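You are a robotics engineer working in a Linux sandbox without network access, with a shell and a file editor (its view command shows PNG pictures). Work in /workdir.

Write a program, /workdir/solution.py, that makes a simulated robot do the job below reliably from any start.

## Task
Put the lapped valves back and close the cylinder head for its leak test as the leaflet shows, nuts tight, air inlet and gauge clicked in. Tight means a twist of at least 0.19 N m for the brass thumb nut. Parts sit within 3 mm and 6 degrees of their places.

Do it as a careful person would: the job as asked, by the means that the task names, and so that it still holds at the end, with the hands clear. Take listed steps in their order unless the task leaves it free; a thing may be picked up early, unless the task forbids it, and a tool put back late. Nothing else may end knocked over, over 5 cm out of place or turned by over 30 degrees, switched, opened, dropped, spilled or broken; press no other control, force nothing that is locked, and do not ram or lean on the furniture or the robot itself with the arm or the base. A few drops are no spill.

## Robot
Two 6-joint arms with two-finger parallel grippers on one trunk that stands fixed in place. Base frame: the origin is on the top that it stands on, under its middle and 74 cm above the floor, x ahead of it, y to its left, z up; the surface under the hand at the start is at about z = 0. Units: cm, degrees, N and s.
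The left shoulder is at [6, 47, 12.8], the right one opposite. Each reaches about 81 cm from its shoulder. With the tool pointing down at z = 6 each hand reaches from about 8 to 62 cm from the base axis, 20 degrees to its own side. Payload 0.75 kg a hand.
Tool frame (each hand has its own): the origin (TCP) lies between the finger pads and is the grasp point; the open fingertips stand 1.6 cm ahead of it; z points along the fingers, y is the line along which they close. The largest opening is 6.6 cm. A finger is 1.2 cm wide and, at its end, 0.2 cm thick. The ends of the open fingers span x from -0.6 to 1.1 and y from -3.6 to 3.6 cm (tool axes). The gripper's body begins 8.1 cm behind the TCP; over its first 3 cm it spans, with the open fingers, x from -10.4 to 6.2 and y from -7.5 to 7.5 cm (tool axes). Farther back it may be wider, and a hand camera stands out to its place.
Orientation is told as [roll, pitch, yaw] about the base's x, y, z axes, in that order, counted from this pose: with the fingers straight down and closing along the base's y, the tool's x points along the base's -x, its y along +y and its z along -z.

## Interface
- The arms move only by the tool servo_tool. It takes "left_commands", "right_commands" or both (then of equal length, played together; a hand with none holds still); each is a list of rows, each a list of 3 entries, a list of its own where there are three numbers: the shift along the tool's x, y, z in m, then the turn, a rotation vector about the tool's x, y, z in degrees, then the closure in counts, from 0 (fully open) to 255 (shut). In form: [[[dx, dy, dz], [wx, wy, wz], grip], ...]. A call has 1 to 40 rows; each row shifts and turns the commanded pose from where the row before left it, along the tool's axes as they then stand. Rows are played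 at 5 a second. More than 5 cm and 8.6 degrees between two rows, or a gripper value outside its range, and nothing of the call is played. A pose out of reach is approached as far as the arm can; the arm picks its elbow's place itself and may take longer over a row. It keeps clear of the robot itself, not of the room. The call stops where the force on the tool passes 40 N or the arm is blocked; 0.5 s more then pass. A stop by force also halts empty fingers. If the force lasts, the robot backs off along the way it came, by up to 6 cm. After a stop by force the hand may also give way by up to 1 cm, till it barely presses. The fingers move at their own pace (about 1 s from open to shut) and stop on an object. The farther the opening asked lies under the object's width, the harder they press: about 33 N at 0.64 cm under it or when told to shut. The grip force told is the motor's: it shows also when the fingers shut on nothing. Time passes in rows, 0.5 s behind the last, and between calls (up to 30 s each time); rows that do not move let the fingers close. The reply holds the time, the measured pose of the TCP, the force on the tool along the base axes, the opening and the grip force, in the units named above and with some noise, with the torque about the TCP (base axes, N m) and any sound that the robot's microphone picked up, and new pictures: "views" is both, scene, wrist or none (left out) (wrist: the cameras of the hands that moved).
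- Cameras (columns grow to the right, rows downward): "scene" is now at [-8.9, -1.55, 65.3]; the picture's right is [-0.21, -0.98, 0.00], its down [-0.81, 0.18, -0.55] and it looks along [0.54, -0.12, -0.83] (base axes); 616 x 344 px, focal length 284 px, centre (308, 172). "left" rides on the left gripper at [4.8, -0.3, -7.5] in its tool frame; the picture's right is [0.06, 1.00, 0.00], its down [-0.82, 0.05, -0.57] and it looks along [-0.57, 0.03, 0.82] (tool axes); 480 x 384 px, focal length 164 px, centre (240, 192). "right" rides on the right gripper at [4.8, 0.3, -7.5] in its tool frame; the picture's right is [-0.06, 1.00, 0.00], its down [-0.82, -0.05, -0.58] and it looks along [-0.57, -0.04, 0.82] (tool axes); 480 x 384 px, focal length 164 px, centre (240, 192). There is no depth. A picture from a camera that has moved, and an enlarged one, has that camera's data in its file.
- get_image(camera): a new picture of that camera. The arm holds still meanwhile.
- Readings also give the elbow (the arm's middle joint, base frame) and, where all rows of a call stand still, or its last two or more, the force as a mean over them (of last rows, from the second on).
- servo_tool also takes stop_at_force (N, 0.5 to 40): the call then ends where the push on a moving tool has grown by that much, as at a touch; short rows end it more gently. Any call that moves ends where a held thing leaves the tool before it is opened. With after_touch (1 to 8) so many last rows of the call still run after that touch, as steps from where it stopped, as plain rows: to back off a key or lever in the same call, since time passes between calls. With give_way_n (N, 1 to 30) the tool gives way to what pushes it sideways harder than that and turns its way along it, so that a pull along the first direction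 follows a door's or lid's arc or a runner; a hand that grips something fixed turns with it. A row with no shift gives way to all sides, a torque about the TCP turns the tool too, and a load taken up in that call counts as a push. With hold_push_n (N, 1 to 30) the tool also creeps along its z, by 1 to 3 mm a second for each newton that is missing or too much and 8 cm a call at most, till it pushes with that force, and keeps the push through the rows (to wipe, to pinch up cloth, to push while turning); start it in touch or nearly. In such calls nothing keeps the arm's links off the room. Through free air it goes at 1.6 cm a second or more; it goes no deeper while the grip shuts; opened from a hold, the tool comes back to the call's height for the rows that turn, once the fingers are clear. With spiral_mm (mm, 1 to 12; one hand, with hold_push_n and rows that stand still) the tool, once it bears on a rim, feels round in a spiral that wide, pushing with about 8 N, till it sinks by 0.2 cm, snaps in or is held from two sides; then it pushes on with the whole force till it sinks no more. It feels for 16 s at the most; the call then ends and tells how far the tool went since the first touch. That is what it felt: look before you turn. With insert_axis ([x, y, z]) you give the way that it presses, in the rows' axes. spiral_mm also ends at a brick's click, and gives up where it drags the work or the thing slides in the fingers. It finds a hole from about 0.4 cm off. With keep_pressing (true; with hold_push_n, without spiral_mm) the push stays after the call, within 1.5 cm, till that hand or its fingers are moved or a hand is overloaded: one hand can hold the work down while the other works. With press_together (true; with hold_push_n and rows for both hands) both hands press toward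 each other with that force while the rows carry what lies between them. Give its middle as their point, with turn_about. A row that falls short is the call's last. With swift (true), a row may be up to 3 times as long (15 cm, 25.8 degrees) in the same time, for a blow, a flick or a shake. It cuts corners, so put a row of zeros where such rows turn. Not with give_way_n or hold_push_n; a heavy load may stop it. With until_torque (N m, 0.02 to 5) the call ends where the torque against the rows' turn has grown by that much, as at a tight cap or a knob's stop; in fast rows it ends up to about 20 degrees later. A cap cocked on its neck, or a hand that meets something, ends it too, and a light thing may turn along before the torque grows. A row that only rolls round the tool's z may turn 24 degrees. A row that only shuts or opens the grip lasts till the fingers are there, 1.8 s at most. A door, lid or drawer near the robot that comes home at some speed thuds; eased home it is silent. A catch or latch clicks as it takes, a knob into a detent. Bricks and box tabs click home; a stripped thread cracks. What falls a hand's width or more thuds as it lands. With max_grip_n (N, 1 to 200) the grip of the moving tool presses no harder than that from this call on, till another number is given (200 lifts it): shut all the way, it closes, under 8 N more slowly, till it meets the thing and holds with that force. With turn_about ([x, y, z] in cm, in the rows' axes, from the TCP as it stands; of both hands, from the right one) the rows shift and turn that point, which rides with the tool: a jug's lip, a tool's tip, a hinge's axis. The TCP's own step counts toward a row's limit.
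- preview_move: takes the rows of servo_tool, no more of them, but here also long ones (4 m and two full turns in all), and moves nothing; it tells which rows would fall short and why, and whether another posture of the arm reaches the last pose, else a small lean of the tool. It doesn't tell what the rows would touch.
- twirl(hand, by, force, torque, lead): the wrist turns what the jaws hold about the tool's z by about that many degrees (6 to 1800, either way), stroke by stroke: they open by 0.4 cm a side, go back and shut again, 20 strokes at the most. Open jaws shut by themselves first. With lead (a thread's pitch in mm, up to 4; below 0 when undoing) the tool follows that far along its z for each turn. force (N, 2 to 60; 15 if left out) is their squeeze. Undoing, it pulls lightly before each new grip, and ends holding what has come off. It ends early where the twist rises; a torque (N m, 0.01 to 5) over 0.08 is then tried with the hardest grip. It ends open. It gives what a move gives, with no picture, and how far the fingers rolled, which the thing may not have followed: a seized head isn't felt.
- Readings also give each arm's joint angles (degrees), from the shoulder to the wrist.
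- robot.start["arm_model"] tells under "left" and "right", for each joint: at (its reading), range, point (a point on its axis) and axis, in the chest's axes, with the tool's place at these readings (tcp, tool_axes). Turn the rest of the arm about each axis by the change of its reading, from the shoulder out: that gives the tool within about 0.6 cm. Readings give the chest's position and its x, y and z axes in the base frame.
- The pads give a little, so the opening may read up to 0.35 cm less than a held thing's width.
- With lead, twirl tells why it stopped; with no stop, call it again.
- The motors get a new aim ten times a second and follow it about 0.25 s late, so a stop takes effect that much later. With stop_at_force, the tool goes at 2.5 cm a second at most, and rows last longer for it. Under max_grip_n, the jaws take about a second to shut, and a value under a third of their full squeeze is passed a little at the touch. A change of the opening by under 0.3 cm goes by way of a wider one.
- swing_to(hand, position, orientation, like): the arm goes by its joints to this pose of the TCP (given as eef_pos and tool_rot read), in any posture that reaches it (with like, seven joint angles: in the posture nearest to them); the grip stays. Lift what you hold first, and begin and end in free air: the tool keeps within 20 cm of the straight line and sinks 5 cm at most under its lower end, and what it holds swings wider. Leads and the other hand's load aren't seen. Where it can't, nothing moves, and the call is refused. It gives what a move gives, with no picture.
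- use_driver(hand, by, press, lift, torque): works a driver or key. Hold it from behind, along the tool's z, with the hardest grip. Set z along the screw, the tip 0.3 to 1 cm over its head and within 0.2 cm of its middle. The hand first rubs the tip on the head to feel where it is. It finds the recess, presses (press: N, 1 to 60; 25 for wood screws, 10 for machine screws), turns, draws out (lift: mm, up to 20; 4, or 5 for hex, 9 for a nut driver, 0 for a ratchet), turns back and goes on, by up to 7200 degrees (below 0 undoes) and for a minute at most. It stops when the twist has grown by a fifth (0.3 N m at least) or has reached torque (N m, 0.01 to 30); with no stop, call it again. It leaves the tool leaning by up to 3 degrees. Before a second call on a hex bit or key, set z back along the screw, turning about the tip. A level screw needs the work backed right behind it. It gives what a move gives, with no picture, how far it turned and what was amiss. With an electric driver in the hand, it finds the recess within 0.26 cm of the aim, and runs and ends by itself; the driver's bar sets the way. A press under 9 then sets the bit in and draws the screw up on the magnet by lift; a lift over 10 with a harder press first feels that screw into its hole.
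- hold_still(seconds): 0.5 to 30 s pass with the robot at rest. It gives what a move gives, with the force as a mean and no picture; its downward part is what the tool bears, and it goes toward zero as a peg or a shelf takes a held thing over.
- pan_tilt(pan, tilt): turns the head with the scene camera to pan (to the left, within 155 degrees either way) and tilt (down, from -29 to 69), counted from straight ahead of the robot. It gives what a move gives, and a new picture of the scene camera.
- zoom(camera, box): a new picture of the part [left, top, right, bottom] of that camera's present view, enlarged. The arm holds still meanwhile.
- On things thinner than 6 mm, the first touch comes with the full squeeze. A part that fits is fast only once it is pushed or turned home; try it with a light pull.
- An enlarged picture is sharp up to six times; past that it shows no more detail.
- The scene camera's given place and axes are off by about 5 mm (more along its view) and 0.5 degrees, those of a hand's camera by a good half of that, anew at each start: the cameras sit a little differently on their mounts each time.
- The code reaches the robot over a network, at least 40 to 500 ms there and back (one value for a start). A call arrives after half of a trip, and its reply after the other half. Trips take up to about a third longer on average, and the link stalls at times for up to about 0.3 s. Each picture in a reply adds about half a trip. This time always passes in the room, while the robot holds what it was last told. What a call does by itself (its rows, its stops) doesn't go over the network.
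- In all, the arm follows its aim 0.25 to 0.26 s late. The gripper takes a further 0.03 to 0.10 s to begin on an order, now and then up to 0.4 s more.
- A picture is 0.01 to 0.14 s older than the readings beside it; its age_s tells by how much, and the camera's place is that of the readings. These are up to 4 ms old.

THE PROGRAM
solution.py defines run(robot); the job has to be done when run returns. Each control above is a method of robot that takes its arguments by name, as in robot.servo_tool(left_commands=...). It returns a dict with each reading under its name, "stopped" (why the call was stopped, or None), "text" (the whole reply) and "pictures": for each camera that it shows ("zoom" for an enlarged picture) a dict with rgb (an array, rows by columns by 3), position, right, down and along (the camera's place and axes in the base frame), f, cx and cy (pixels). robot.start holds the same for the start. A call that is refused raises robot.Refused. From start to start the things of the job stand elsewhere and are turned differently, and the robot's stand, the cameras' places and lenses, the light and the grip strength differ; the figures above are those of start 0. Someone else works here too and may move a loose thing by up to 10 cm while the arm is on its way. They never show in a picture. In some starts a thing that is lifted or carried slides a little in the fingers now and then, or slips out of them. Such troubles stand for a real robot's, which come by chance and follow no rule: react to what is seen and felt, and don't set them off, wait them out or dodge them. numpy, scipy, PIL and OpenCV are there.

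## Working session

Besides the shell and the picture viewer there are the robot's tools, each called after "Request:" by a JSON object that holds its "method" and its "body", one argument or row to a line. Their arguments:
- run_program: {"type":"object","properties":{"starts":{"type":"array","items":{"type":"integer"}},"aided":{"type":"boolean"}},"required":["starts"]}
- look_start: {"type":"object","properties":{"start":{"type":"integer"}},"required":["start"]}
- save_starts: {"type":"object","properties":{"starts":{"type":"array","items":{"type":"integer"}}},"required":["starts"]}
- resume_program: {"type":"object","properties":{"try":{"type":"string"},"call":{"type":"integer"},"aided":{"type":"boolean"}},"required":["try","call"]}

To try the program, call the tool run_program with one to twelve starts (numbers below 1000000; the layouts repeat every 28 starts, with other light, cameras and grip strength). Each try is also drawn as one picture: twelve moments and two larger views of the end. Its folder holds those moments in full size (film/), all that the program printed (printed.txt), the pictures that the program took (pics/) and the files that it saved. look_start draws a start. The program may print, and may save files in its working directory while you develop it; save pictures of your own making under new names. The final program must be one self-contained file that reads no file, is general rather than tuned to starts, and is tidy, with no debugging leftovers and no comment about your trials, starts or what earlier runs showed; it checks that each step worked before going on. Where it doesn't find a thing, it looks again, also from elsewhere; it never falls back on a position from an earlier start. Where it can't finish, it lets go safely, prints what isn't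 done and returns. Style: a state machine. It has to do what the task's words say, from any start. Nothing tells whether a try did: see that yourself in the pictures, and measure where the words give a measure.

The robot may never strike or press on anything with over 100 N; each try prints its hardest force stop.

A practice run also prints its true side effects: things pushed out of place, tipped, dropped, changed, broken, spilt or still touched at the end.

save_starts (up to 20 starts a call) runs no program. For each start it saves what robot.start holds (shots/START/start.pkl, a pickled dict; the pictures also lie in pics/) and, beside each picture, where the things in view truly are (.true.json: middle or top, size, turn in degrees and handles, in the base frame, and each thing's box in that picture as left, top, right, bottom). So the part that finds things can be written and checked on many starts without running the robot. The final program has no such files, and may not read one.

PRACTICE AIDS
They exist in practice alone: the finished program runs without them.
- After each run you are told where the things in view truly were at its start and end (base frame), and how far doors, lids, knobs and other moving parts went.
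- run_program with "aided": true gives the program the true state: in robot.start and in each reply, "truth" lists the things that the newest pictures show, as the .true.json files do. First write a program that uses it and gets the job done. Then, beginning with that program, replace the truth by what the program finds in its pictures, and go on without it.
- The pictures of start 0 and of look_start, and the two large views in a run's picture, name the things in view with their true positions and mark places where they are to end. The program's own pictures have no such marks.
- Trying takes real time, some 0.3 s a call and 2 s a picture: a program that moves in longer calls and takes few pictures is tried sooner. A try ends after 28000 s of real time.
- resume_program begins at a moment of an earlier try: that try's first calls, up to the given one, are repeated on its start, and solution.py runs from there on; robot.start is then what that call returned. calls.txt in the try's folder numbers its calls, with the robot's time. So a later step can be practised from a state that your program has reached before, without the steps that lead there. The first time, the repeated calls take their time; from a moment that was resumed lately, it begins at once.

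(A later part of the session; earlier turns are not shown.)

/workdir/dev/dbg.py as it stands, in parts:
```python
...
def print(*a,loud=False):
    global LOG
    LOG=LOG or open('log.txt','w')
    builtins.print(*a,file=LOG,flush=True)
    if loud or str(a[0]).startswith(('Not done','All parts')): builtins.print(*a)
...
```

```bash
cd /workdir; cat src/75_close.py src/70_find.py
```

```text
# --------------------------------------------------------------------------------------------
# Close looks: at a part before it is taken, at a part in the fingers, and at the head
# --------------------------------------------------------------------------------------------

PRESENT = 0.32


def straightened(thing):
    """The thing's pose, tipped to the nearest of the tilts at which it rests on a level top."""
    tilt, axis = np.radians(thing.usual_tilt), thing.pose[:3, 2]
    return turned(thing, turn_between(axis, level(heading(axis)) * np.sin(tilt) + EZ * np.cos(tilt)))


def dropped(thing, bench):
    """The pose in which the thing would come to rest on what is under it."""
    kind, placed = thing.kind, straightened(thing)
    if thing.usual_tilt in (0, 180):
        return shifted(placed, EZ * (bench.support(thing.middle) - apply(placed, kind.corners)[:, 2].min()))
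    along = np.linspace(0.02, kind.shape.heights[-1] - 0.02, 18)
    least = kind.shape.radius(along) + [bench.support(point) for point in apply(placed, np.outer(along, EZ))]
    slope = min(np.arange(-0.5, 0.5, 0.01), key=lambda slope: (least - slope * (along - kind.centre[2])).max())
    axis = placed[:3, 2]
    placed = turned(Thing(kind, placed), turn_between(axis, level(heading(axis)) + slope * EZ))
    return shifted(placed, EZ * (least - apply(placed, np.outer(along, EZ))[:, 2]).max())


def settle(thing, views, bench):
    """Fit a thing again: at rest on its support, straight but higher or lower, or anyhow; the first is likeliest.

    Returns the merit of the fit.
    """
    kind, view, fits = thing.kind, views[-1], []
    for belief, guess, lift, tip in [(1, dropped(thing, bench), 0.12, 0.6), (0.92, straightened(thing), 0.6, 0.6),
                                     (0.84, thing.pose, 0.6, 6)]:
        middle = apply(guess, kind.middle)
        guess = shifted(guess, view.on_plane(view.project(thing.middle), middle[2]) - middle)
        placed, share = locate(kind.shape, [guess], views, resting(thing, 1, lift, tip), 0.35, 2)
        fits.append((belief * share * (0.5 if apply(placed, kind.corners)[:, 2].min() < -0.25 else 1), placed))
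    merit, placed = max(fits, key=lambda entry: entry[0])
    thing.move_to(placed)
    return merit


def end_for_end(thing):
    """The pose of a turned part with its ends changed over."""
    placed = thing.pose @ pose(thing.kind.middle, turn(180 * EX)) @ pose(-thing.kind.middle)
    return shifted(placed, (apply(thing.pose, thing.kind.centre) - apply(placed, thing.kind.centre)) * [1, 1, 0])


def close_fits(thing, view, bench):
    """Fits of a thing seen from afar to a close view, from the poses that it might truly have."""
    kind, across = thing.kind, unit(np.cross(EZ, thing.pose[:3, 2]))
    if min(thing.tilt, 180 - thing.tilt) < 18:
        starts = [(straightened(thing), [EZ * swing for swing in ((0,) if kind.round else (0, -5, 5))], 0.6, 2)]
        if thing.near and not kind.round:
            starts.append((thing.pose, [0 * EZ], 0.6, 3))
        if kind is not DOWELS and bench.near_loss(thing.middle):
            tips = [level(way) * (18 if kind.round else 9) for way in range(0, 360, 60)]
            starts += [(shifted(thing.pose, EZ * lift), [0 * EZ] + tips, 1.0, 8) for lift in (0, 1)]
    else:
        starts = [(dropped(thing, bench), [EZ * swing for swing in (0, -7, 7)], 0.15, 1),
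                  (thing.pose, [EZ * swing + across * tip for swing in (0, -7, 7) for tip in (0, -10, 10)], 0.6, 6)]
    for placed, turns, lift, tip in starts:
        seen = Thing(kind, placed, near=True)
        guesses = [turned(seen, turn(vector)) for vector in turns]
        seen.move_to(locate(kind.shape, guesses, [view], resting(seen, 2.0, lift, tip), 2.0, 4)[0])
        seen.merit = thing.merit * settle(seen, [view], bench)
        yield seen


def see_part(hand, bench, thing):
    """Look at a loose part from some way off. Returns the view and the part as it truly lies, or None for it.

    The more often it has been sighted here, the less it takes to believe it.
    """
    view = snapshot(hand, surround(thing.corners, 2.0))
    kinds = [kind for kind in VALVES if bench.missing(kind)] if thing.kind in VALVES else [thing.kind]
    options = [Thing(kind, thing.pose) for kind in kinds]
    if 180 in thing.kind.tilts:
        options.append(Thing(thing.kind, end_for_end(thing), 0.8 if thing.tilt < 135 else 1))
    fits = [seen for option in options for seen in close_fits(option, view, bench)]
    for seen in fits:
        seen.merit *= likeness(view, hand.white, seen) ** 0.5
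    best = max(fits, key=lambda seen: seen.merit)
    return view, best if best.merit > PRESENT * 0.8 ** sum(map(thing.matches, bench.mistakes)) else None


def see_part_again(hand, bench, thing, first_view):
    """Look at a part from just above it. Returns whether it is still there."""
    view = snapshot(hand, surround(thing.corners, 0.7))
    placed, share = locate(thing.kind.shape, [thing.pose], [view], resting(thing, 0.3, 0.15, 2, 3), 0.4, 2)
    if share < PRESENT - 0.05:
        return False
    thing.move_to(placed)
    settle(thing, [first_view, view], bench)
    return True


def borne_out(shape, placed, view):
    """How many of a placed shape's edge points the view shows."""
    offsets, weights, _ = edge_terms(shape, placed, view, 2)
    return float(weights @ np.exp(-(offsets / 1.5) ** 2))


def see_load(hand, load, hold):
    """Measure how a part sits in the fingers: as before, slid down, shifted or swung. Returns the share of edges found.

    Seen from its end, a short turned part looks alike in many poses, so a change must show the more clearly.
    """
    kind, shape = load.kind, load.kind.shape
    view = snapshot(hand, surround(apply(hand.tool @ load.pose, kind.corners), 1.0))
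    guess, frame = hand.tool @ load.pose, pose(hold.centre, load.pose[:3, :3].T)
    play, stubby = 6 if kind in VALVES else 1, kind.round and kind not in VALVES

    def swung(*turns):
        return [guess @ frame @ pose(rotation=turn(w)) @ inverse(frame) for w in turns]

    def best(guesses, slide, swing, radius):
        return locate(shape, guesses, [view], leeway((slide, 0.1, slide), (play, swing, play), frame), radius, 4)

    alike = [guess] + (swung((0, 8, 0), (0, -8, 0), (5, 0, 5), (-5, 0, -5)) if kind in VALVES else [])
    down = unit(hand.tool[:3, 1] * hand.tool[2, 1] - EZ)
    placed, share = best(alike, 0.08, 2 * play, 0.4)
    rivals = [(best([shifted(p, down * d) for p in alike for d in (0.35, 0.7, 1.05)], 0.08, 2 * play, 0.25), 0.05, 1.25),
              (best(alike, 0.5, 2 * play, 1.2), 0.15 if stubby else 0.08, 1.15),
              (best(swung(*[(0, way * angle, 0) for angle in (8, 18, 30, 45, 60) for way in (1, -1)]), 0.4, 8, 0.8),
               *((0.2, 1.6) if stubby else (0.06, 1.1)))]
    for (other, other_share), gain, ratio in rivals:
        if other_share > share + gain and borne_out(shape, other, view) > ratio * borne_out(shape, placed, view):
            placed, share = other, other_share
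    if share > PRESENT - 0.1:
        load.move_to(inverse(hand.tool) @ placed)
    return share


def see_head(hand, bench, screen):
    """The view and the head's pose as the hand sees it now; screen is a thing that hides some of it."""
    view = snapshot(hand, surround(apply(bench.head, DECK.piece[0]), 0.5))
    shape = Group([bench.assembly()], [(screen.kind.shape, inverse(bench.head) @ screen.pose)])
    head, share = locate(shape, [bench.head], [view], leeway(0.2, 0.4), 0.4, 2)
    return view, head if share > PRESENT else bench.head


def step_aside(hand, bench, angle):
    """Open the fingers and take the camera outward, at this angle to its own side, to see the head aslant."""
    obstacles, outward = bench.obstacles(), heading(hand.tool[:3, 0])
    tools = [shifted(hand.tool, 1.2 * EZ + 4.5 * level(outward + angle + more)) for more in (0, 45, -45, 180)]
    for tool in tools:
        q = hand.joints_for(tool)
        if joint_margin(q) > 4 and all(obstacles.arm_clearance(hand, p, hand.gap + 1.5) > 0.3 for p in between(hand.q, q, 1.5)[1:]):
            hand.grip = counts(hand.gap + 1.5)
            hand.line(tool)
            return


def see_fitted(hand, bench, kind, place, highest):
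    """Look for a part at or above its place in the head's frame; a flat one may also hang aslant on the studs.

    Returns its pose there and the share of edges found.
    """
    view, head = see_head(hand, bench, Thing(kind, bench.head @ place))

    def fitted(guess, slide, tip, reach):
        shape = Group([kind.shape], [(bench.assembly(), inverse(guess))])
        placed, share = fit(shape, head @ guess, [view], leeway((slide, slide, 2 * slide), tip), (reach, 0.8 * reach, 3, 2, 2))
        return inverse(head) @ placed, share

    fits = [fitted(shifted(place, EZ * height), 0.08, 1.0, 5) for height in np.arange(0, highest, 0.3)]
    placed, share = max(fits, key=lambda result: result[1] + 0.08 * (result is fits[0]))
    if not kind.round and share < 0.6:
        guesses = [place @ pose(EZ * height, turn(level(way) * tip)) for height in np.arange(0.5, highest, 0.35)
                   for way in range(0, 360, 20) for tip in (4, 8, 12, 16, 20) if 0.06 * tip < height < 3.2 - 0.06 * tip]
        scores = [sweep(kind.shape, head @ guess, view, 1, 4) for guess in guesses]
        for k in sorted(range(len(guesses)), key=lambda k: -sum(score for score, _ in scores[k]))[:8]:
            other, other_share = fitted(fitted(guesses[k], 0.15, 3.0, 10)[0], 0.15, 3.0, 5)
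            if other_share > share + 0.1 * (placed[2, 2] > 0.999):
                placed, share = other, other_share
    return placed, share
# --------------------------------------------------------------------------------------------
# Finding things
# --------------------------------------------------------------------------------------------

SEAL_REST, CLEAR_CONTRAST = 1.2, 11.0
PROPPED_TILTS = {GAUGES: [28, 120, 152], INLETS: [55, 125], NUTS: [60, 120]}


def resting(thing, slide, lift, tip, swing=8):
    """Stiffness for a thing that may slide and swing on the bench."""
    return leeway((slide, slide, lift), (tip, tip, swing), pose(thing.kind.middle, thing.pose[:3, :3].T))


def turned(thing, rotation):
    """The thing's pose, turned about its middle."""
    return pose(thing.middle, rotation) @ shifted(thing.pose, -thing.middle)


def balanced(view, white):
    """Hue, saturation and value, with the camera's colour cast taken out; what is burnt out counts as very bright."""
    if None not in view.tints:
        rgb = cv2.GaussianBlur(view.rgb / white.astype(np.float32), (0, 0), 1.0)
        hue, saturation, value = cv2.split(cv2.cvtColor(rgb, cv2.COLOR_RGB2HSV))
        view.tints[None] = hue, saturation, np.maximum(value, np.float32(1.45) * (view.rgb[..., 1] > 238))
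    return view.tints[None]


def tint_map(view, white, tints):
    """How well each pixel has one of these tints, in hundredths."""
    for tint in set(tints) - set(view.tints):
        hue, saturation, value = balanced(view, white)
        slack = functools.reduce(np.minimum, [
            (tint.spread - np.abs(wrap(hue - tint.hue))) / 6 + (tint.spread >= 180),
            (saturation - tint.saturation[0]) / 0.12, (tint.saturation[1] - saturation) / 0.12,
            (value - tint.value[0]) / 0.2, (tint.value[1] - value) / 0.2])
        view.tints[tint] = (100 * np.clip(slack + 0.5, 0, 1)).astype(np.uint8) * (view.hidden == 0)
    return functools.reduce(np.maximum, [view.tints[tint] for tint in tints])


def contrast(view, thing):
    """How far a thing's colours differ from those beside it, on the side where they differ least.

    It is small for a mere piece of the bench's own lines and strips, since those go on.
    """
    points, axes = apply(thing.pose, thing.kind.inside), thing.pose[:2, [0, 2]].T
    here, footprint = view.project(points), view.on_plane(view.project(thing.corners), thing.middle[2])
    differences = []
    for way in map(level, heading(max(axes, key=np.linalg.norm)) + np.arange(0, 360, 45)):
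        there = view.project(points + way * (np.ptp(footprint @ way) + 0.3))
        both = view.shows(here) & view.shows(there)
        if both.sum() > 8:
            differences.append(np.linalg.norm(view.lookup(view.lab, here[both]) - view.lookup(view.lab, there[both]), axis=1).mean())
    return min(differences, default=CLEAR_CONTRAST)


def likeness(view, white, thing):
    """From 0 to 1: how much of a thing the view takes in, and shows in the right colours and standing out."""
    eye, colours = apply(thing.into, view.eye), []
    for points, on_skin, tints in thing.kind.patches:
        pixels = view.project(apply(thing.pose, points))
        shown = view.shows(pixels) & ~(on_skin & thing.kind.shape.blocks(points, eye))
        if shown.sum() > 2:
            colours.append(view.lookup(tint_map(view, white, tints), pixels[shown]).mean() / 100)
    pixels = view.project(apply(thing.pose, thing.kind.inside))
    factors = [0.3 + min(colours, default=0), view.shows(pixels).mean() / 0.75, contrast(view, thing) / CLEAR_CONTRAST]
    if thing.kind is DOWELS and 45 < thing.tilt < 135:
        glint = np.ptp(np.percentile(view.lookup(balanced(view, white)[2], pixels), [10, 90]))
        factors.append(0.25 + glint / 0.6)
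    return float(np.prod(np.minimum(factors, 1)))


def find_head(views):
    """The head's pose as these views from one place show it, or None."""
    view = mosaic(views, (10, 50, -55, 20), DECK_HEIGHT, 11)
    anywhere = (view.hidden[::2, ::2] == 0).astype(np.float32)
    found = matches(view, view.response(3, 2), anywhere, DECKS, pose([0, 0, DECK_HEIGHT]), range(-45, 46, 5))
    fits = [fit(HEAD, placed, [view], leeway((1, 1, 0.01), (0.01, 0.01, 8)), (6, 4, 3, 3, 2, 2))
            for _, placed in sorted(found, key=lambda match: -match[0])[:6]]
    head, share = max(fits, key=lambda result: result[1], default=(None, 0))
    return head if share > 0.42 else None


def leaflet_feet(view, white):
    """For places along the bench, how far ahead the leaflets stand there."""
    _, saturation, value = balanced(view, white)
    x = view.on_plane(np.c_[np.zeros(view.size[1]), np.arange(view.size[1])], 0)[:, 0]
    y = view.on_plane(np.c_[np.arange(view.size[0]), np.zeros(view.size[0])], 0)[:, 1]
    paper = ((value > 1.15) & (saturation < 0.22) & (x[:, None] > 42)).astype(np.uint8)
    _, labels, boxes, _ = cv2.connectedComponentsWithStats(cv2.morphologyEx(paper, cv2.MORPH_OPEN, np.ones((3, 3))))
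    sheets = (boxes[:, cv2.CC_STAT_WIDTH] > 14 * DENSITY)[labels] & (labels > 0)
    feet = np.where(sheets, x[:, None], LEAFLET_FOOT).min(0)
    feet = ndimage.minimum_filter1d(ndimage.median_filter(feet, 10 * DENSITY), 4 * DENSITY)
    return y[::-DENSITY], np.minimum(feet[::-DENSITY], LEAFLET_FOOT)


def set_on_boards(thing, eye, boards):
    """Move a thing that was taken to lie on the bench top along the line of sight, onto any board under it."""
    foot = thing.middle * [1, 1, 0]
    ray = foot + (eye - foot) * np.arange(0, 3.5, 0.1)[:, None] / eye[2]
    hit = np.any([board.distance(ray) < 0.05 for board in boards] + [ray[:, 2] == 0], 0)
    thing.move_to(shifted(thing.pose, ray[hit][-1] - foot))


def in_sight(thing, view, bench):
    inside = apply(thing.pose, thing.kind.inside)
    return bench.possible(inside).mean() > 0.8 and bench.hides(inside, view.eye).mean() < 0.35


def sightings(view, white, kind, bench):
    """Things of a kind that a mosaic may show, each with its merit."""
    big = kind.radius > 5
    edges = view.response(4 if big else 2, 2)
    tinted = tint_map(view, white, [tint for _, _, tints in kind.patches for tint in tints])
    tinted = cv2.dilate(tinted, np.ones((3, 3)))[::2, ::2] / np.float32(100)
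    step = np.degrees((0.85 if big else 0.55) / kind.radius)
    fallen = kind in PARTS and bench.near_loss(view.on_plane(view.size / 2, 0), 28)
    for tilt in list(kind.tilts) + PROPPED_TILTS.get(kind, []) * int(fallen):
        straight = tilt in (0, 180)
        headings = [0] if kind.round and straight else np.arange(*((0, 360) if kind.grips else (-45, 45)), step)
        posture = shifted(kind.lying(tilt), EZ * SEAL_REST * (kind is SEALS))
        found = sorted(matches(view, edges, tinted, kind, posture, headings), key=lambda match: -match[0])
        things = (Thing(kind, placed, score) for score, placed in found)
        for thing in itertools.islice((t for t in things if kind in BOARDS or in_sight(t, view, bench)), 2 * kind.count + 4):
            set_on_boards(thing, view.eye, bench.supports() if kind in PARTS and kind is not SEALS else [])
            height = thing.middle[2]
            stiffness = resting(thing, 1.0 if big else 0.6, 1.5 if big else 0.03, 6 if fallen and big or not straight else 0.3)
            placed, share = fit(kind.shape, thing.pose, [view], stiffness, (7, 5, 4, 3, 2, 2) if big else (5, 3, 3, 2, 2))
            if not big and 0.2 < share < 0.6:
                placed, share = max((placed, share), locate(kind.shape, [placed], [view], stiffness, 1.0, 2), key=lambda f: f[1])
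            thing.move_to(placed)
            thing.merit = (share + thing.merit) / 2 if kind in BOARDS else share
            in_view = view.shows(view.project(surround(thing.corners, 0.3))).mean() if kind in PARTS else 1
            thing.merit *= likeness(view, white, thing) * thing.belief * min(in_view + 0.15, 1)
            thing.move_to(shifted(placed, view.on_plane(view.project(thing.middle), height) - thing.middle))
            yield thing


def detect(view, white, kinds, bench, least):
    """The things of these kinds that a mosaic shows; no two of them share their pixels."""
    clutter, taken = np.zeros_like(view.hidden), np.zeros_like(view.hidden)
    for hull in (hull for board in bench.supports() for hull in board.hulls()):
        if np.ptp(hull[:, 2]) > 1 and np.ptp(hull[:, :2], axis=0).max() < 3:
            view.cover(clutter, hull, 3)
    seen, things = [thing for kind in kinds for thing in sightings(view, white, kind, bench)], []
    for thing in seen:
        thing.merit *= 1 - 0.6 * view.lookup(clutter, view.project(apply(thing.pose, thing.kind.inside))).mean()
        thing.merit *= 0.7 ** sum(map(thing.matches, bench.mistakes))
        if thing.kind is DOWELS and thing.usual_tilt and bench.near_loss(thing.middle):
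            thing.merit *= 1.35
    for thing in sorted(seen, key=lambda t: -t.merit / max(t.belief, 1) * t.kind.radius ** (0.3 * (t.kind in PARTS))):
        room = sum(other.kind is thing.kind for other in things) < thing.kind.count + (thing.kind in PARTS)
        if room and thing.merit > least and view.lookup(taken, view.project(apply(thing.pose, thing.kind.inside))).mean() < 0.4:
            things.append(thing)
            for hull in thing.hulls():
                view.cover(taken, hull, 2)
    return things


def hide_known(view, bench):
    """Leave out of a mosaic what is so high on the head or the robot that no part can be in front of it."""
    for hull in (hull for thing in bench.fixed() + ROBOT_BODIES for hull in thing.hulls()):
        if hull[:, 2].max() > TALLEST_PART:
            view.hide(np.clip(hull, [-np.inf, -np.inf, TALLEST_PART], [np.inf, np.inf, view.eye[2] - 3]), 1)


def shown(view, bench, points):
    return view.shows(view.project(points)) & ~bench.hides(points, view.eye)


def take_in(bench, view, white, near):
    """Enter the parts that a mosaic shows, and lower the doubt about what it has shown."""
    found = detect(view, white, [kind for kind in PARTS if bench.missing(kind)], bench, 0.3)
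    for old in list(bench.loose):
        rivals = [new for new in found if np.linalg.norm((new.middle - old.middle)[:2]) < 2.0]
        in_full = shown(view, bench, old.corners).all()
        if any(new.merit > (0.6 if in_full else 0.9) * old.merit for new in rivals):
            bench.loose.remove(old)
        else:
            found = [new for new in found if new not in rivals]
            old.merit *= 0.6 if in_full else 1
    covered = shown(view, bench, bench.spots.reshape(-1, 3)).reshape(bench.doubt.shape)
    bench.doubt *= np.where(ndimage.binary_erosion(covered, np.ones((3, 3)), border_value=1), 0.12, np.where(covered, 0.55, 1))
    for thing in found:
        thing.near = near
        bench.suspect(thing.middle, 5, 0.6 * (thing.merit < 0.45 and not near))
    bench.loose += found
    bench.name_valves()


def survey_scene(robot, bench, pan, tilt):
    """Look over the whole bench with the scene camera. Returns whether the head was found."""
    lens = robot.pan_tilt(pan=pan, tilt=tilt)["pictures"]["scene"]
    camera = camera_pose(lens)
    views = [View(robot.zoom(camera="scene", box=[float(edge) for edge in part])["pictures"]["zoom"], camera)
             for part in tiles(lens, camera, WORK_AREA, 0, DENSITY + 1)]
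    bench.head = find_head(views)
    if bench.head is None:
        return False
    view = mosaic(views, WORK_AREA, 0)
    white = np.median(deck_colours(view, bench.head, HEAD), 0)
    hide_known(view, bench)
    bench.leaflets = leaflet_feet(view, white)
    bench.boards = detect(view, white, BOARDS, bench, 0.4)
    take_in(bench, view, white, False)
    return True


def look_over(hand, bench, spot, dice):
    """Look at the bench round a spot from steeply above, with a hand's camera."""
    obstacles, spots = bench.obstacles(), bench.spots.reshape(-1, 3)
    close = np.linalg.norm(spots - spot, axis=1) < 11
    weights, options = bench.doubt.ravel()[close] * bench.possible(spots[close]) + 1e-6, []
    bench.doubt[close.reshape(bench.doubt.shape)] *= 0.6
    for distance in (27, 33):
        for q, sight in camera_postures(hand, spot, distance, [-0.12, 0, 1], (0, 12, 25, 40), 45):
            unseen = np.average(bench.hides(spots[close], spot - distance * sight), weights=weights)
            options.append((angle_between(sight, -EZ) / 30 + 3 * unseen + distance / 15 + abs(q[3]) / 100
                            + abs(q[5] - hand.q[5]) / 400 + dice.uniform(0, 0.4), q))
    q = next((q for _, q in sorted(options, key=lambda option: option[0])
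              if obstacles.arm_clearance(hand, q, FULL_GAP) > 2.4), None)
    if q is not None:
        hand.grip = 0
        hand.follow(route(hand, q, obstacles))
        see_bench(hand, bench, spot)


def see_bench(hand, bench, spot):
    view = mosaic([snapshot(hand, ring(spot, 12, pitch=3)[0])], (spot[0] - 19, spot[0] + 19, spot[1] - 19, spot[1] + 19), 0)
    hide_known(view, bench)
    take_in(bench, view, hand.white, True)
```

```bash
cd /workdir; L=$(grep -n "plan .*gauge" runs/046_start262/log.txt | head -1 | cut -d: -f1); tail -n +$L runs/046_start262/log.txt | cut -c1-220 | head -60; grep -n -B12 -A12 "^screw: " runs/046_start262/log.txt | cut -c1-170
```

```text
   plan gauge [36.80 -12.37 2.50] -> gauge right lean -22 z4.0 depth 0.40 cost 2.8
APPROACH t=1131 c=824 real=1299
   look gauge d [0.03 -0.08 0.06] z 2.56 tilt 0 merit 0.58 d71
   look2 True [-0.01 -0.01 -0.05] 0.50  true[-0.12 -0.75 -0.01] d72
GRASP t=1143 c=829 real=1307
   at [-0.03 -0.07 0.09] [14.20 12.60 -2.60]
   held [0.03 0.02 -0.15] [0.74 0.40 -0.31] 0.55 gap 4.05  true[-0.13 -0.70 -0.14] d73
CARRY t=1146 c=832 real=1310
   held [0.65 -0.02 0.67] [-0.02 63.59 0.03] 0.46 gap 4.05  true[0.01 -0.54 -0.11] d74
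   site [-0.01 -0.02 0.00 0.07 -0.17 -0.06] 0.62 n457 d75
INSERT t=1153 c=835 real=1322
   line off [0.31 -0.53 -0.02 0.74 -0.21 0.03] lag [-0.01 -0.35 -0.40 0.03 0.11 -0.00] [0.15 0.73 0.41 0.11 0.21 0.21]
   line off [0.17 -0.42 -0.15 1.15 0.24 -0.61] lag [-0.01 -0.34 -0.40 0.03 0.10 -0.00] [0.15 0.73 0.41 0.11 0.21 0.21]
   line off [0.13 -0.34 -0.17 0.95 0.34 -0.75] lag [-0.01 -0.35 -0.40 0.03 0.10 -0.00] [0.15 0.73 0.41 0.11 0.22 0.21]
   trim [0.10 -0.04 1.44] tilt 0.6 F [-2.20 9.40 11.80] 
   sunk [-0.04 -0.72 -0.66] tilt 3.0 F [-4.80 -1.30 0.90] 
   text: ["right joints allow a turn about the tool's z of: [310.0, -30.0]", 'stopped in row 1 (right hand): the held thing left the tool; the commanded pose is now the measured one'] [28.70 -15.10 16.70] [28.18 2.44 140
insert: stopped in row 1 (right hand): the held thing left the tool; the commanded pose is now the measured one
RECOVER t=1170 c=849 real=1360
   line off [0.42 0.76 0.29 -1.45 0.56 -0.19] lag [-0.01 -0.35 -0.35 0.02 0.09 -0.00] [0.15 0.73 0.41 0.11 0.22 0.21]
VERIFY t=1172 c=852 real=1365
   fitted [0.00 0.00 -0.04 -0.00 0.04 0.00] 0.06  true[-1.30 1.66 -0.92] d76
VERIFY t=1172 c=853 real=1366
   line off [0.39 1.13 0.62 -2.21 0.74 -0.38] lag [-0.01 -0.35 -0.35 0.02 0.09 -0.00] [0.15 0.73 0.41 0.12 0.22 0.21]
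   fitted [-0.02 -0.00 1.15 0.26 -0.05 0.00] 0.16  true[-1.06 1.58 -2.06] d77
VERIFY t=1174 c=855 real=1368
   line off [0.16 -0.21 0.24 0.11 0.05 0.49] lag [-0.01 -0.20 -0.39 0.03 0.08 -0.00] [0.15 0.72 0.41 0.12 0.22 0.21]
   fitted [0.00 0.00 0.57 0.29 0.08 -0.00] 0.21  true[-1.14 1.56 -1.43] d78
CHOOSE t=1176 c=857 real=1370
SEARCH t=1176 c=857 real=1370
   seen  leaf 53.2 d79
CHOOSE t=1181 c=859 real=1378
SEARCH t=1181 c=859 real=1378
   seen  leaf 53.2 d80
CHOOSE t=1190 c=861 real=1384
SEARCH t=1190 c=861 real=1384
   seen  leaf 53.2 d81
CHOOSE t=1195 c=863 real=1393
SEARCH t=1195 c=863 real=1393
   seen  leaf 53.2 d82
CHOOSE t=1205 c=865 real=1404
SEARCH t=1205 c=865 real=1404
   seen  leaf 53.2 d83
CHOOSE t=1214 c=867 real=1414
SEARCH t=1214 c=867 real=1414
   seen  leaf 53.2 d84
CHOOSE t=1221 c=869 real=1427
SEARCH t=1221 c=869 real=1427
   seen  leaf 53.2 d85
CHOOSE t=1233 c=871 real=1436
SEARCH t=1233 c=871 real=1436
   seen  leaf 53.2 d86
CHOOSE t=1243 c=873 real=1444
SEARCH t=1243 c=873 real=1444
   seen  leaf 53.2 d87
CHOOSE t=1253 c=875 real=1452
SEARCH t=1253 c=875 real=1452
   seen  leaf 53.2 d88
CHOOSE t=1263 c=877 real=1459
SEARCH t=1263 c=877 real=1459
330-   trim [0.04 0.03 1.28] tilt 0.2 F [1.40 2.10 3.20] 
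331-   sunk [0.06 0.05 0.70] tilt 0.8 F [-6.60 -8.20 -1.10] 
332-SCREW t=664 c=427 real=644
333-   roll 110 q5 159.6 tip [0.02 -0.03 2.60] tw -0.01 gap 2.27 24N [-2.00 -0.80 8.90] 
334-   roll 320 q5 159.2 tip [0.03 0.08 2.40] tw 0.07 gap 2.32 14N [7.60 9.10 -0.80] 
335-   roll 320 q5 159.1 tip [-0.01 -0.02 2.50] tw 0.06 gap 2.25 14N [4.90 5.50 0.00] 
336-   roll 319 q5 159.3 tip [0.09 0.18 2.35] tw -0.02 gap 2.29 14N [-0.90 -2.80 -0.20] 
337-   roll 320 q5 159.4 tip [0.03 0.07 2.39] tw -0.04 gap 2.27 13N [5.50 5.90 -0.60] 
338-   roll 319 q5 159.3 tip [0.05 0.05 2.31] tw 0.01 gap 2.31 13N [-4.60 -6.60 -0.20] 
339-   roll 320 q5 159.1 tip [0.05 0.10 2.33] tw 0.05 gap 2.31 14N [7.30 9.10 0.00] 
340-   roll 319 q5 100.3 tip [-1.07 0.88 2.43] tw 0.05 gap 1.83 0N [-0.90 -1.80 -1.00] STOP
341-   text: ["right joints allow a turn about the tool's z of: [70.0, -270.0]", 'stopped in row 15 (right hand): the held thing left the tool; the commanded pose is now 
342:screw: stopped in row 15 (right hand): the held thing left the tool; the commanded pose is now the measured one
343-RECOVER t=728 c=447 real=686
344-SCREW t=730 c=448 real=688
345-   roll 322 q5 -86.4 tip [-0.11 0.23 2.09] tw -0.03 gap 2.25 14N [-0.60 -0.30 2.30] STOP
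346-TIGHTEN t=740 c=455 real=697
347-   roll 3 q5 -85.4 tip [-0.12 0.24 2.10] tw 0.29 gap 2.25 23N [0.90 1.60 0.80] 
348-      still 0.32
349-      still 0.22
350-      still 0.20
351-   roll 3 q5 -82.2 tip [-0.12 0.25 2.09] tw 0.40 gap 2.25 23N [3.70 3.20 3.70] 
352-      still 0.34
353-      still 0.27
354-      still 0.22
```

```bash
cd /workdir; python3 dev/mm.py 3 520 046_start262:73,74,75,76,77,78; cat src/50_kinds.py src/40_models.py
```

```text
# --------------------------------------------------------------------------------------------
# Kinds of things and the ways to hold them
# --------------------------------------------------------------------------------------------

MOST_TILT = 57


class Hold:
    """A grip: the tool's pose in the thing's frame, the width between the pads, and a cost."""

    def __init__(self, centre, rotation, lean, depth, pad, width, cost):
        """The pads meet centre at x = pad, depth cm from their ends; the tool leans from the thing's axis."""
        self.tool = pose(centre - rotation @ [pad, 0, FINGER_END - depth], rotation)
        self.centre, self.width, self.cost, self.lean, self.depth = centre, width, cost, lean, depth
        self.style = (centre[2], lean, depth, width)


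class Kind:
    """A sort of thing.

    colour: the tints it may show; for a thing of several colours, a dict from those to points of its skin.
    tilts: the ways it can lie on the bench, each with how readily such a sighting is believed.
    grips: (centre, heading of the line between the pads or None for any, width, cost).
    depths: how far the fingers may reach past a grip's centre, the best first.
    end_grip: for a grip along its axis, the height of its centre, the width, and how far off the axis it is.
    """

    def __init__(self, name, shape, colour=None, tilts=None, count=1, grips=(), depths=(), end_grip=None):
        self.name, self.shape, self.tilts, self.count = name, shape, tilts or {0: 1}, count
        self.grips, self.depths, self.end_grip = grips, depths, end_grip
        self.round = isinstance(shape, Lathe)
        self.corners = np.vstack(shape.hulls())
        self.middle = (self.corners.min(0) + self.corners.max(0)) / 2
        self.radius = float(np.linalg.norm(self.corners - self.middle, axis=1).max())
        cloud = np.random.default_rng(0).uniform(self.corners.min(0), self.corners.max(0), (3000, 3))
        depth = shape.distance(cloud)
        self.inside, self.centre = cloud[depth < -0.08][:24], cloud[depth < 0].mean(0)
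        self.skin = np.vstack([self.corners, cloud[np.abs(depth + 0.04) < 0.08][:int(25 * self.radius)]])
        several = isinstance(colour, dict)
        self.patches = [(points, several, tints) for tints, points in (colour if several else {colour: self.inside}).items()]

    def lying(self, tilt):
        """Its pose on the bench at this tilt, with its middle over the origin."""
        rotation = turn(EY * tilt)
        lowest = (self.corners @ rotation.T)[:, 2].min()
        return pose(-(rotation @ self.middle) * [1, 1, 0] - EZ * lowest, rotation)

    def holds(self, placed, leans, pad, grips):
        """The holds that come from above on a thing that lies like this."""
        up = placed[2, :3]
        anyhow = np.arange(0, 360, 15)
        if abs(up[2]) < 0.97:
            anyhow = heading(np.cross(EZ, up)) + np.add.outer((0, 180), (0, -7, 7, -15, 15, -27, 27)).ravel()
        for centre, across, width, cost in self.grips[:grips]:
            for line, lean in itertools.product(anyhow if across is None else (across, across + 180), leans):
                rotation = turn(EZ * (line - 90)) @ TOOL_DOWN @ turn(EY * lean)
                tilt = angle_between(rotation[:, 2], -up)
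                for rank, depth in enumerate(self.depths if tilt < MOST_TILT else ()):
                    extra = 0.4 * rank + (tilt / 50) ** 2 + 3 * (level(line) @ up) ** 2
                    yield Hold(np.array(centre, float), rotation, lean, depth, pad, width, cost + extra)

    def end_holds(self, placed, pad):
        """The holds end to end on a turned part that is on its side, as when it has rolled against something."""
        up = placed[2, :3]
        if self.end_grip is None or abs(up[2]) > 0.5:
            return
        height, width, off_axis = self.end_grip
        for tilt, way, depth in itertools.product(range(-48, 49, 12), (1, -1), (0.3, 0.0)):
            out = level(heading(up) + tilt)
            rotation = np.array([np.cross(out, way * EZ), way * EZ, -out]).T
            yield Hold(off_axis * out + height * EZ, rotation, 90 * way, depth, pad, width, 3 - depth + (tilt / 50) ** 2)


def axis_grips(*grips):
    return [((0, 0, height), None, width, cost) for height, width, cost in grips]


def hoops(*places):
    return np.vstack([ring([0, 0, height], radius, pitch=0.5)[0] for radius, height in places])


Tint = collections.namedtuple("Tint", "hue spread saturation value", defaults=(0, 180, (-1, 2), (-1, 9)))
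STEEL, WOOD = (Tint(saturation=(-1, 0.3), value=(-1, 1.03)),), (Tint(36, 10, (0.33, 0.6)),)
WHITE, BLACK = (Tint(saturation=(-1, 0.3), value=(0.42, 9)),), (Tint(value=(-1, 0.45)),)
RED, BLUE = (Tint(9, 13, (0.5, 2)),), (Tint(217, 18, (0.38, 2)),)
GLARE = Tint(saturation=(-1, 0.55), value=(1.28, 9))
BRASS, YELLOW = (Tint(38, 13, (0.52, 2)), GLARE), (Tint(43, 11, (0.6, 2)), GLARE)
INLET_FACES = {YELLOW: hoops((0.695, 1.6), (0.695, 2.2), (0.695, 2.8), (0.55, 3.1), (0.57, 1.2))}
GAUGE_FACES = {WHITE: hoops((1.0, 5)), BLACK: hoops((2.085, 4), (1.6, 3.18)), BRASS: hoops((0.64, 1.6), (0.64, 2.2))}

STEM_GRIPS = axis_grips((4.4, 0.49, 0.8), (2.9, 0.49, 1.6), (1.4, 0.49, 2.4))
LARGE, SMALL = (Kind(name, shape, STEEL, {tilt: 1}, 1, axis_grips((6.7, 2 * radius, 0)) + STEM_GRIPS, depths,
                     (6.55, 0.5, radius - 0.3))
                for name, shape, radius, tilt, depths in [("large valve", LARGE_VALVE, 1.245, 81.5, (0.8, 0.55, 0.3)),
                                                          ("small valve", SMALL_VALVE, 1.045, 83, (0.7, 0.5, 0.3))])
DOWELS = Kind("dowel", DOWEL, STEEL, {0: 1, 90: 1.1}, 2, axis_grips((1.55, 1.2, 0), (1.0, 1.2, 1)), (0.45, 0.3, 0.15),
              (1.0, 2.0, 0))
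SEALS = Kind("seal", SEAL, RED, {0: 1}, 1, [((0.2, 4.63, 0.15), 90, 3.93, 0), ((3.63, 0.4, 0.15), 0, 1.95, 0.5),
                                            ((-3.38, 0.4, 0.15), 0, 1.5, 0.8), ((0, -3.43, 0.15), 90, 1.55, 1.5)],
             (0.45, 0.1))
PLATES = Kind("plate", PLATE, BLUE, {0: 1}, 1, [((0.2, 0.6, 2.2), 0, 2.3, 0), ((0.2, 0, 2.2), 90, 5.6, 1.5)], (0.65, 0.3))
NUTS = Kind("thumb nut", NUT, BRASS, {0: 1, 90: 1.2, 180: 0.85}, 4, axis_grips((2.6, 2.4, 0), (0.9, 1.7, 1.5)),
            (0.55, 0.3), (1.6, 3.2, 0))
INLETS = Kind("air inlet", INLET, INLET_FACES, {0: 1, 90: 1.2, 180: 0.8}, 1, axis_grips((2.4, 1.39, 0)), (0.7, 0.45, 0.25),
              (2.15, 4.3, 0))
GAUGES = Kind("gauge", GAUGE, GAUGE_FACES, {0: 1, 62: 1.2, 90: 1.2, 180: 1.15}, 1,
              axis_grips((4.05, 4.2, 0), (2.2, 1.35, 1.5)), (0.8, 0.4), (2.5, 5.0, 0))
VALVES, PLUGS = (LARGE, SMALL), (INLETS, GAUGES)
PARTS = [LARGE, SMALL, DOWELS, SEALS, PLATES, NUTS, INLETS, GAUGES]
BOARDS = [Kind("nut board", NUT_BOARD, WOOD), Kind("valve block", VALVE_BLOCK, WOOD),
          Kind("roller board", ROLLER_BOARD, WOOD), Kind("bulb board", BULB_BOARD, WOOD)]
DECKS, CASTINGS, STUDS_KIND = Kind("deck", HEAD), Kind("cylinder head", CASTING), Kind("stud", STUD)
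ARM_BASES, SHOULDER_KIND = Kind("arm base", ARM_BASE), Kind("shoulder", SHOULDER_BODY)
MASTS, MAST_FEET, BASE_PLATES = Kind("mast", MAST), Kind("mast foot", MAST_FOOT), Kind("base plate", BASE_PLATE)


class Thing:
    """A thing of some kind somewhere. Its merit tells how sure that is; near, if a hand has seen it."""

    def __init__(self, kind, placed, merit=1.0, near=False):
        self.kind, self.merit, self.near, self.fumbles = kind, merit, near, 0
        self.move_to(placed)

    def move_to(self, placed):
        self.pose, self.into, self.middle = placed, inverse(placed), apply(placed, self.kind.middle)

    @property
    def tilt(self):
        return angle_between(self.pose[:3, 2], EZ)

    @property
    def usual_tilt(self):
        return min(self.kind.tilts, key=lambda tilt: abs(tilt - self.tilt))

    @property
    def belief(self):
        return self.kind.tilts[self.usual_tilt]

    def matches(self, other):
        """Whether the two are of a kind and lie alike."""
        axis = 2 if self.kind.round else 0
        return (self.kind is other.kind and np.linalg.norm(self.middle - other.middle) < 1.5
                and angle_between(self.pose[:3, axis], other.pose[:3, axis]) < 25)

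    @property
    def corners(self):
        return apply(self.pose, self.kind.corners)

    def distance(self, points):
        return self.kind.shape.distance(apply(self.into, points))

    def hulls(self):
        return [apply(self.pose, hull) for hull in self.kind.shape.hulls()]
# --------------------------------------------------------------------------------------------
# The cylinder head. Its frame: the origin on the deck in the middle of the chamber, y toward
# the chain tunnel.
# --------------------------------------------------------------------------------------------

DECK_HEIGHT = 10.2
DOWEL_STUDS = [(-2.7, -2.9), (3.3, 3.3)]
PLAIN_STUDS = [(-2.7, 3.5), (3.3, -2.6)]
STUDS = DOWEL_STUDS + PLAIN_STUDS
STUD_TOP = 2.6
STUD = Lathe([(0.386, 0), (0.386, STUD_TOP - 0.09), (0.297, STUD_TOP)], [(0.297, STUD_TOP)], pitch=0.25)
DECK = Lines(
    [ring([0, 0, 0], 2.738, 1, 0.25), ring([3.992, 7.799, 0], 0.309, 1)]
    + [ring([x, y, 0], 0.698) for x, y in DOWEL_STUDS] + [ring([x, y, 0], 0.466) for x, y in PLAIN_STUDS]
    + [stroke([*a, 0], [*b, 0], 1, 0.25, 0.45) for a, b in [
        ((-4.685, 5.119), (4.277, 5.119)), ((4.277, 5.119), (4.277, 6.681)),
        ((4.277, 6.681), (-4.685, 6.681)), ((-4.685, 6.681), (-4.685, 5.119))]]
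    + [stroke([*a, 0], [*b, 0], 0, 0.3) for a, b in [
        ((5.246, 7.335), (4.641, -2.249)), ((-3.947, -2.836), (-4.293, 3.13)), ((-4.792, 7.452), (1.565, 7.787)),
        ((-5.612, 4.89), (-5.612, 6.553)), ((0, -3.518), (-2.054, -4.213)), ((1.076, -3.466), (2.543, -3.945))]])
BARE_DECK = [(4.3, 0.5, 0), (-3.5, 0.5, 0), (0, 4.2, 0), (2, 4.3, 0), (-2, 7.2, 0), (-1, 7.2, 0), (1, 7.2, 0)]
HEAD = Group([DECK] + [(STUD, pose([x, y, 0])) for x, y in STUDS])
UNDER_DECK = Group([box(-5.8, 5.4, -4.4, 8.3, -1.1, 0, holes=[(0, 0, 2.738)] + [(x, y, 0.6) for x, y in DOWEL_STUDS]),
                    box(-5.8, 5.4, -4.4, 8.3, -DECK_HEIGHT, -1.05)])
BOLT = Lathe([(0.7, -DECK_HEIGHT), (0.7, -8.5)], [(0.55, -8.5)])
CASTING = Group([box(-5.8, 5.4, -4.4, 8.3, -DECK_HEIGHT, 0), box(-6.0, 6.0, -6.4, 9.3, -DECK_HEIGHT, -1.4),
                 box(-8.4, 9.4, 1.4, 3.1, -3.1, -1.9), box(0, 8.8, -2.9, -2.0, -2.9, -2.0), box(-8.4, 0, -2.9, -1.9, -5.9, -5.0)]
                + [(BOLT, pose([x, y, 0])) for x in (-6.3, 6.3) for y in (-6.75, 9.75)])
BASE_PLATE = box(-7.5, 7.5, -7.9, 10.9, -DECK_HEIGHT, -9.0)

# --------------------------------------------------------------------------------------------
# The parts. The origin of each is in the middle of its foot, with z up as it sits when fitted;
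# seal and plate have the head's x and y.
# --------------------------------------------------------------------------------------------


def valve_shape(r):
    profile = [(0.245, 0), (0.245, 5.5), (0.31, 5.9), (0.44, 6.2), (r - 0.2, 6.44), (r, 6.65), (r, 6.8)]
    return Lathe(profile, [(0.22, 0), (0.245, 5.0), (r - 0.2, 6.44), (r, 6.65), (r, 6.8)], 0.12)


LARGE_VALVE, SMALL_VALVE = valve_shape(1.245), valve_shape(1.045)
DOWEL = Lathe([(0.595, 0.02), (0.595, 1.98)], [(0.567, 0.02), (0.567, 1.98), (0.427, 1.98, 1), (0.427, 0.02, -1)], 0.1)
NUT = Lathe([(0.85, 0), (0.85, 1.79), (1.11, 1.79), (1.2, 1.89), (1.2, 3.1), (1.11, 3.2)],
            [(0.52, 0, -1), (0.85, 0), (1.11, 1.79), (1.11, 3.2)])
INLET = Lathe([(0.445, 0), (0.445, 1.2), (0.695, 1.2), (0.695, 3.1), (0.37, 3.1), (0.37, 4.3)],
              [(0.445, 0), (0.695, 1.2), (0.695, 3.1), (0.37, 3.1), (0.37, 4.3)], 0.1)
GAUGE = Lathe([(0.445, 0), (0.445, 1.2), (0.675, 1.2), (0.675, 3.18), (2.085, 3.18), (2.085, 4.85), (1.877, 5)],
              [(0.445, 0), (0.675, 1.2), (2.085, 3.18), (2.085, 4.85), (1.877, 5, -1)])
COVER_OUTLINE = [(-4.1, -4.2), (4.6, -4.2), (4.6, 4.7), (1.2, 6.6), (-0.8, 6.6), (-4.1, 4.7)]
PORTS = [(0.2, -1.7), (0.2, 1.7)]
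SEAL = Slab(COVER_OUTLINE, 0, 0.3, [(x, y, 0.645) for x, y in DOWEL_STUDS] + [(x, y, 0.455) for x, y in PLAIN_STUDS]
            + [(0, 0, 2.67)], trim=0.6)
PLATE = Group([Slab(COVER_OUTLINE, 0, 1.2, [(x, y, 0.66) for x, y in DOWEL_STUDS]
                    + [(x, y, 0.48) for x, y in PLAIN_STUDS], trim=0.6),
               box(-0.88, 1.29, -2.79, 2.79, 1.2, 2.8, holes=[(x, y, 0.58) for x, y in PORTS], trim=0.3)])

PEG = Lathe([(0.34, 0), (0.34, 0.65)], [(0.3, 0.65)], 0.3)
NUT_BOARD = Group([box(-6.8, 2.8, -7.1, 7.1, 0, 0.8, pitch=0.5),
                   box(2.8, 6.8, -7.1, 7.1, 0, 1.7, holes=[(4.8, 1.6, 0.5), (4.8, -4.4, 0.5)], pitch=0.5)]
                  + [(PEG, pose([x, y, 0.8])) for x, y in [(-4.6, -5.1), (-4.6, 0), (-4.6, 5.1), (0.4, 5.1)]])
VALVE_BLOCK = Group([box(-4.35, 0.75, -6, 6, 0, 0.8, pitch=0.5),
                     box(0.75, 4.35, -6, 6, 0, 3.2, holes=[(2.55, 3, 0.3), (2.55, -3, 0.3)], pitch=0.5)]
                    + [(PEG, pose([-2.25, y, 0.8])) for y in (-3, 3)])
ROLLER_BOARD = Group([box(-11.9, 11.9, -6.6, 6.6, 0, 0.6, pitch=0.5)]
                     + [box(x - 1, x + 1, y - 0.75, y + 0.75, 0.6, 2.6, pitch=1.5) for x in (-9, 0, 9) for y in (-4.4, 0, 4.4)])
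BULB = Lathe([(0.9, 0), (0.9, 4.0), (0.4, 4.7)], [(0.4, 4.7)], 0.6)
RIVET = Lathe([(0.8, 0), (0.8, 3.0)], [(0.8, 3.0)], 0.6)
BULB_BOARD = Group([box(-7.85, 3.85, -4.85, 4.85, 0, 0.5, pitch=0.4), box(3.85, 7.85, -4.85, 4.85, 0, 1.65, pitch=0.4)],
                   [(shape, pose([x, y, z])) for shape, x, z in [(BULB, -5.4, 0.5), (BULB, 0.1, 0.5), (RIVET, 5.8, 0)]
                    for y in (-2.5, 2.5)])

# The robot's own feet: as they look, and as far out as its controller keeps the hands from them
SHOULDER_BODY = Lathe([(9.6, 0), (9.6, 0.9), (7.2, 0.9), (7.2, 9), (5.5, 17)], [(7.2, 0)])
ARM_BASE = Lathe([(11.3, 0), (11.3, 7.5), (5.7, 7.5), (5.7, 12.4)], [(11.3, 0)])
MAST_FOOT = Lathe([(5.5, 0), (5.5, 1.5), (3.5, 1.5), (3.5, 8)], [(5.5, 0)])
MAST = Group([MAST_FOOT, Lathe([(3.8, 0), (3.8, 60)], [(3.8, 0)]), box(-20, 0, -5, 5, 0, 75)])
```

View /workdir/v/a.png

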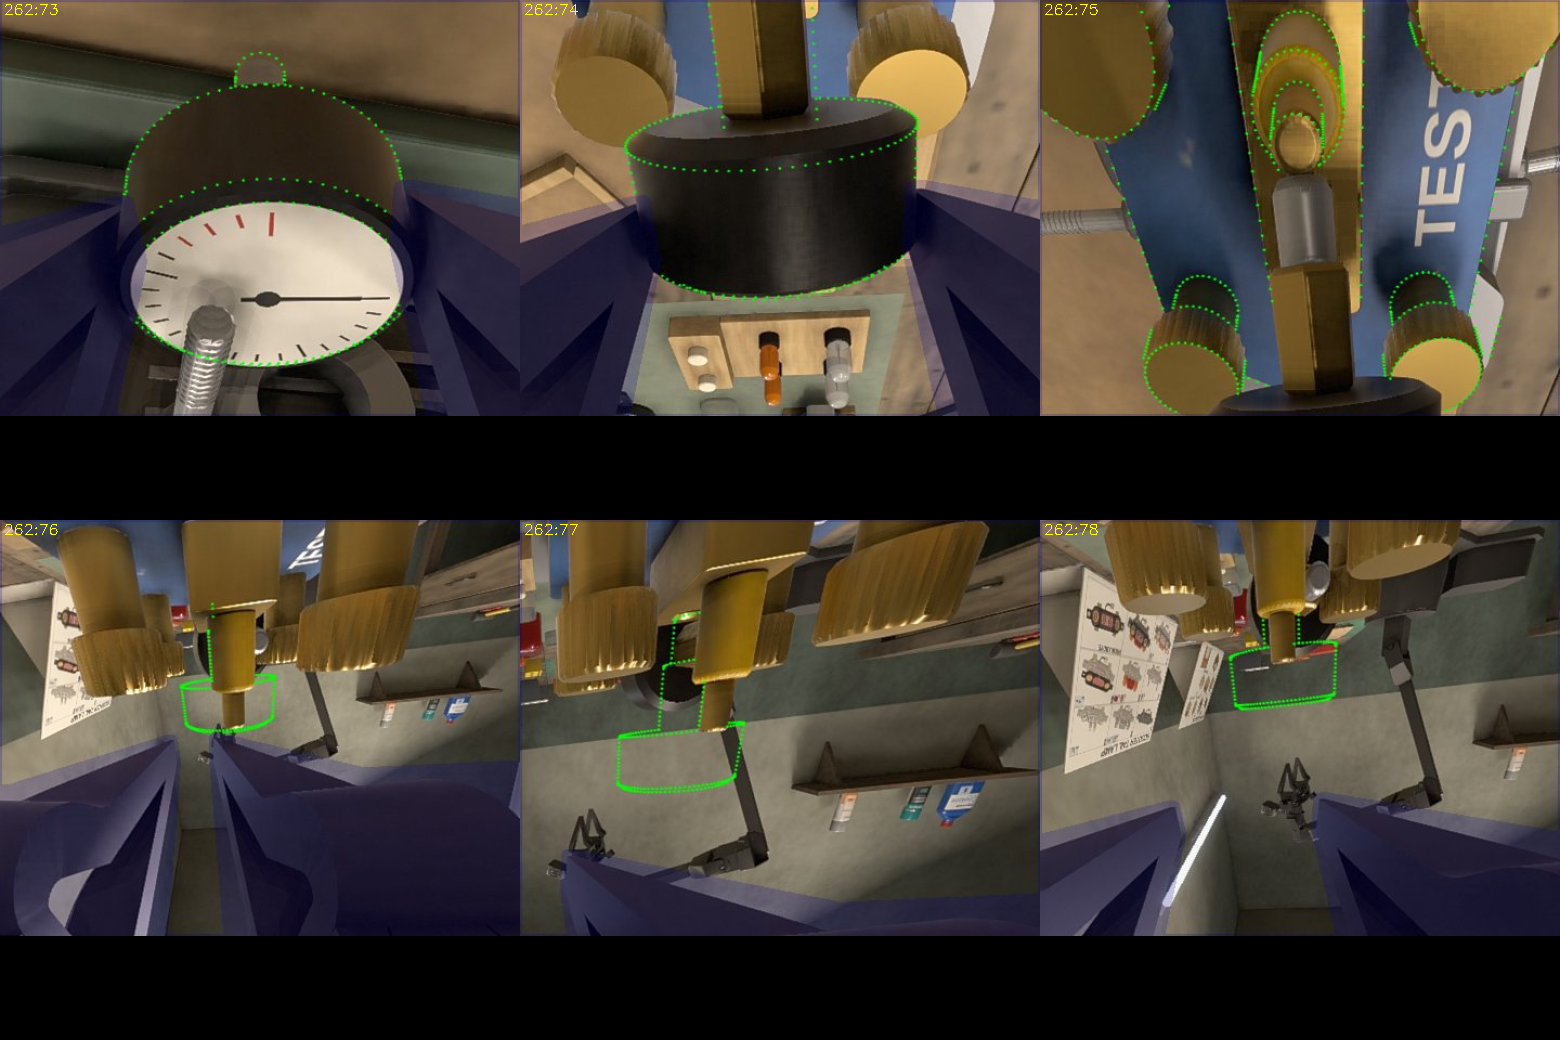

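```bash
cd /workdir; python3 - <<'E'
import glob,re,numpy as np
for d in sorted(glob.glob('runs/04[56]_*')+glob.glob('runs/039_*')):
    t=open(d+'/log.txt').read()
    full=[int(x) for x in re.findall(r'roll 3 q5 .* (\d+)N',t)]
    soft=[int(x) for x in re.findall(r'roll 3[12]\d q5 .* (\d+)N',t)]
    stops=len(re.findall(r'roll 3[12]\d q5 .*STOP',t))
    print(d[5:],np.median(full),np.median(soft),'strokes',len(soft),'stops',stops,'walk',len(re.findall(r'^screw: ',t,re.M)),'tighten',t.count('\nTIGHTEN'),'screw',t.count('\nSCREW'))
E
```

```text
039_start224 32.0 20.5 strokes 28 stops 4 walk 0 tighten 4 screw 4
039_start225 29.0 19.0 strokes 28 stops 4 walk 0 tighten 4 screw 4
039_start226 32.0 20.0 strokes 28 stops 4 walk 0 tighten 4 screw 4
039_start227 32.0 18.0 strokes 28 stops 4 walk 0 tighten 4 screw 4
039_start228 32.0 20.0 strokes 28 stops 4 walk 0 tighten 4 screw 4
039_start229 28.0 21.0 strokes 28 stops 4 walk 0 tighten 4 screw 4
039_start230 32.0 17.5 strokes 28 stops 4 walk 0 tighten 4 screw 4
039_start231 23.0 14.0 strokes 28 stops 4 walk 0 tighten 5 screw 4
045_start232 33.0 16.0 strokes 28 stops 4 walk 0 tighten 12 screw 4
045_start233 30.0 18.5 strokes 28 stops 4 walk 0 tighten 12 screw 4
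045_start234 33.0 18.0 strokes 28 stops 4 walk 0 tighten 12 screw 4
045_start235 29.0 15.0 strokes 28 stops 4 walk 0 tighten 12 screw 4
045_start236 33.0 20.0 strokes 28 stops 4 walk 0 tighten 12 screw 4
045_start237 33.0 20.0 strokes 28 stops 4 walk 0 tighten 12 screw 4
045_start238 30.0 14.0 strokes 28 stops 4 walk 0 tighten 12 screw 4
045_start239 21.0 10.0 strokes 30 stops 5 walk 1 tighten 15 screw 5
046_start240 28.0 16.0 strokes 28 stops 4 walk 0 tighten 12 screw 4
046_start241 33.0 17.0 strokes 28 stops 4 walk 0 tighten 12 screw 4
046_start242 24.0 14.0 strokes 28 stops 4 walk 0 tighten 12 screw 4
046_start243 23.0 19.5 strokes 28 stops 4 walk 0 tighten 15 screw 4
046_start244 22.0 21.0 strokes 28 stops 4 walk 0 tighten 19 screw 4
046_start245 28.0 18.5 strokes 28 stops 4 walk 0 tighten 12 screw 4
046_start262 24.0 14.0 strokes 29 stops 3 walk 1 tighten 18 screw 5
046_start267 31.0 20.0 strokes 28 stops 4 walk 0 tighten 13 screw 5
```

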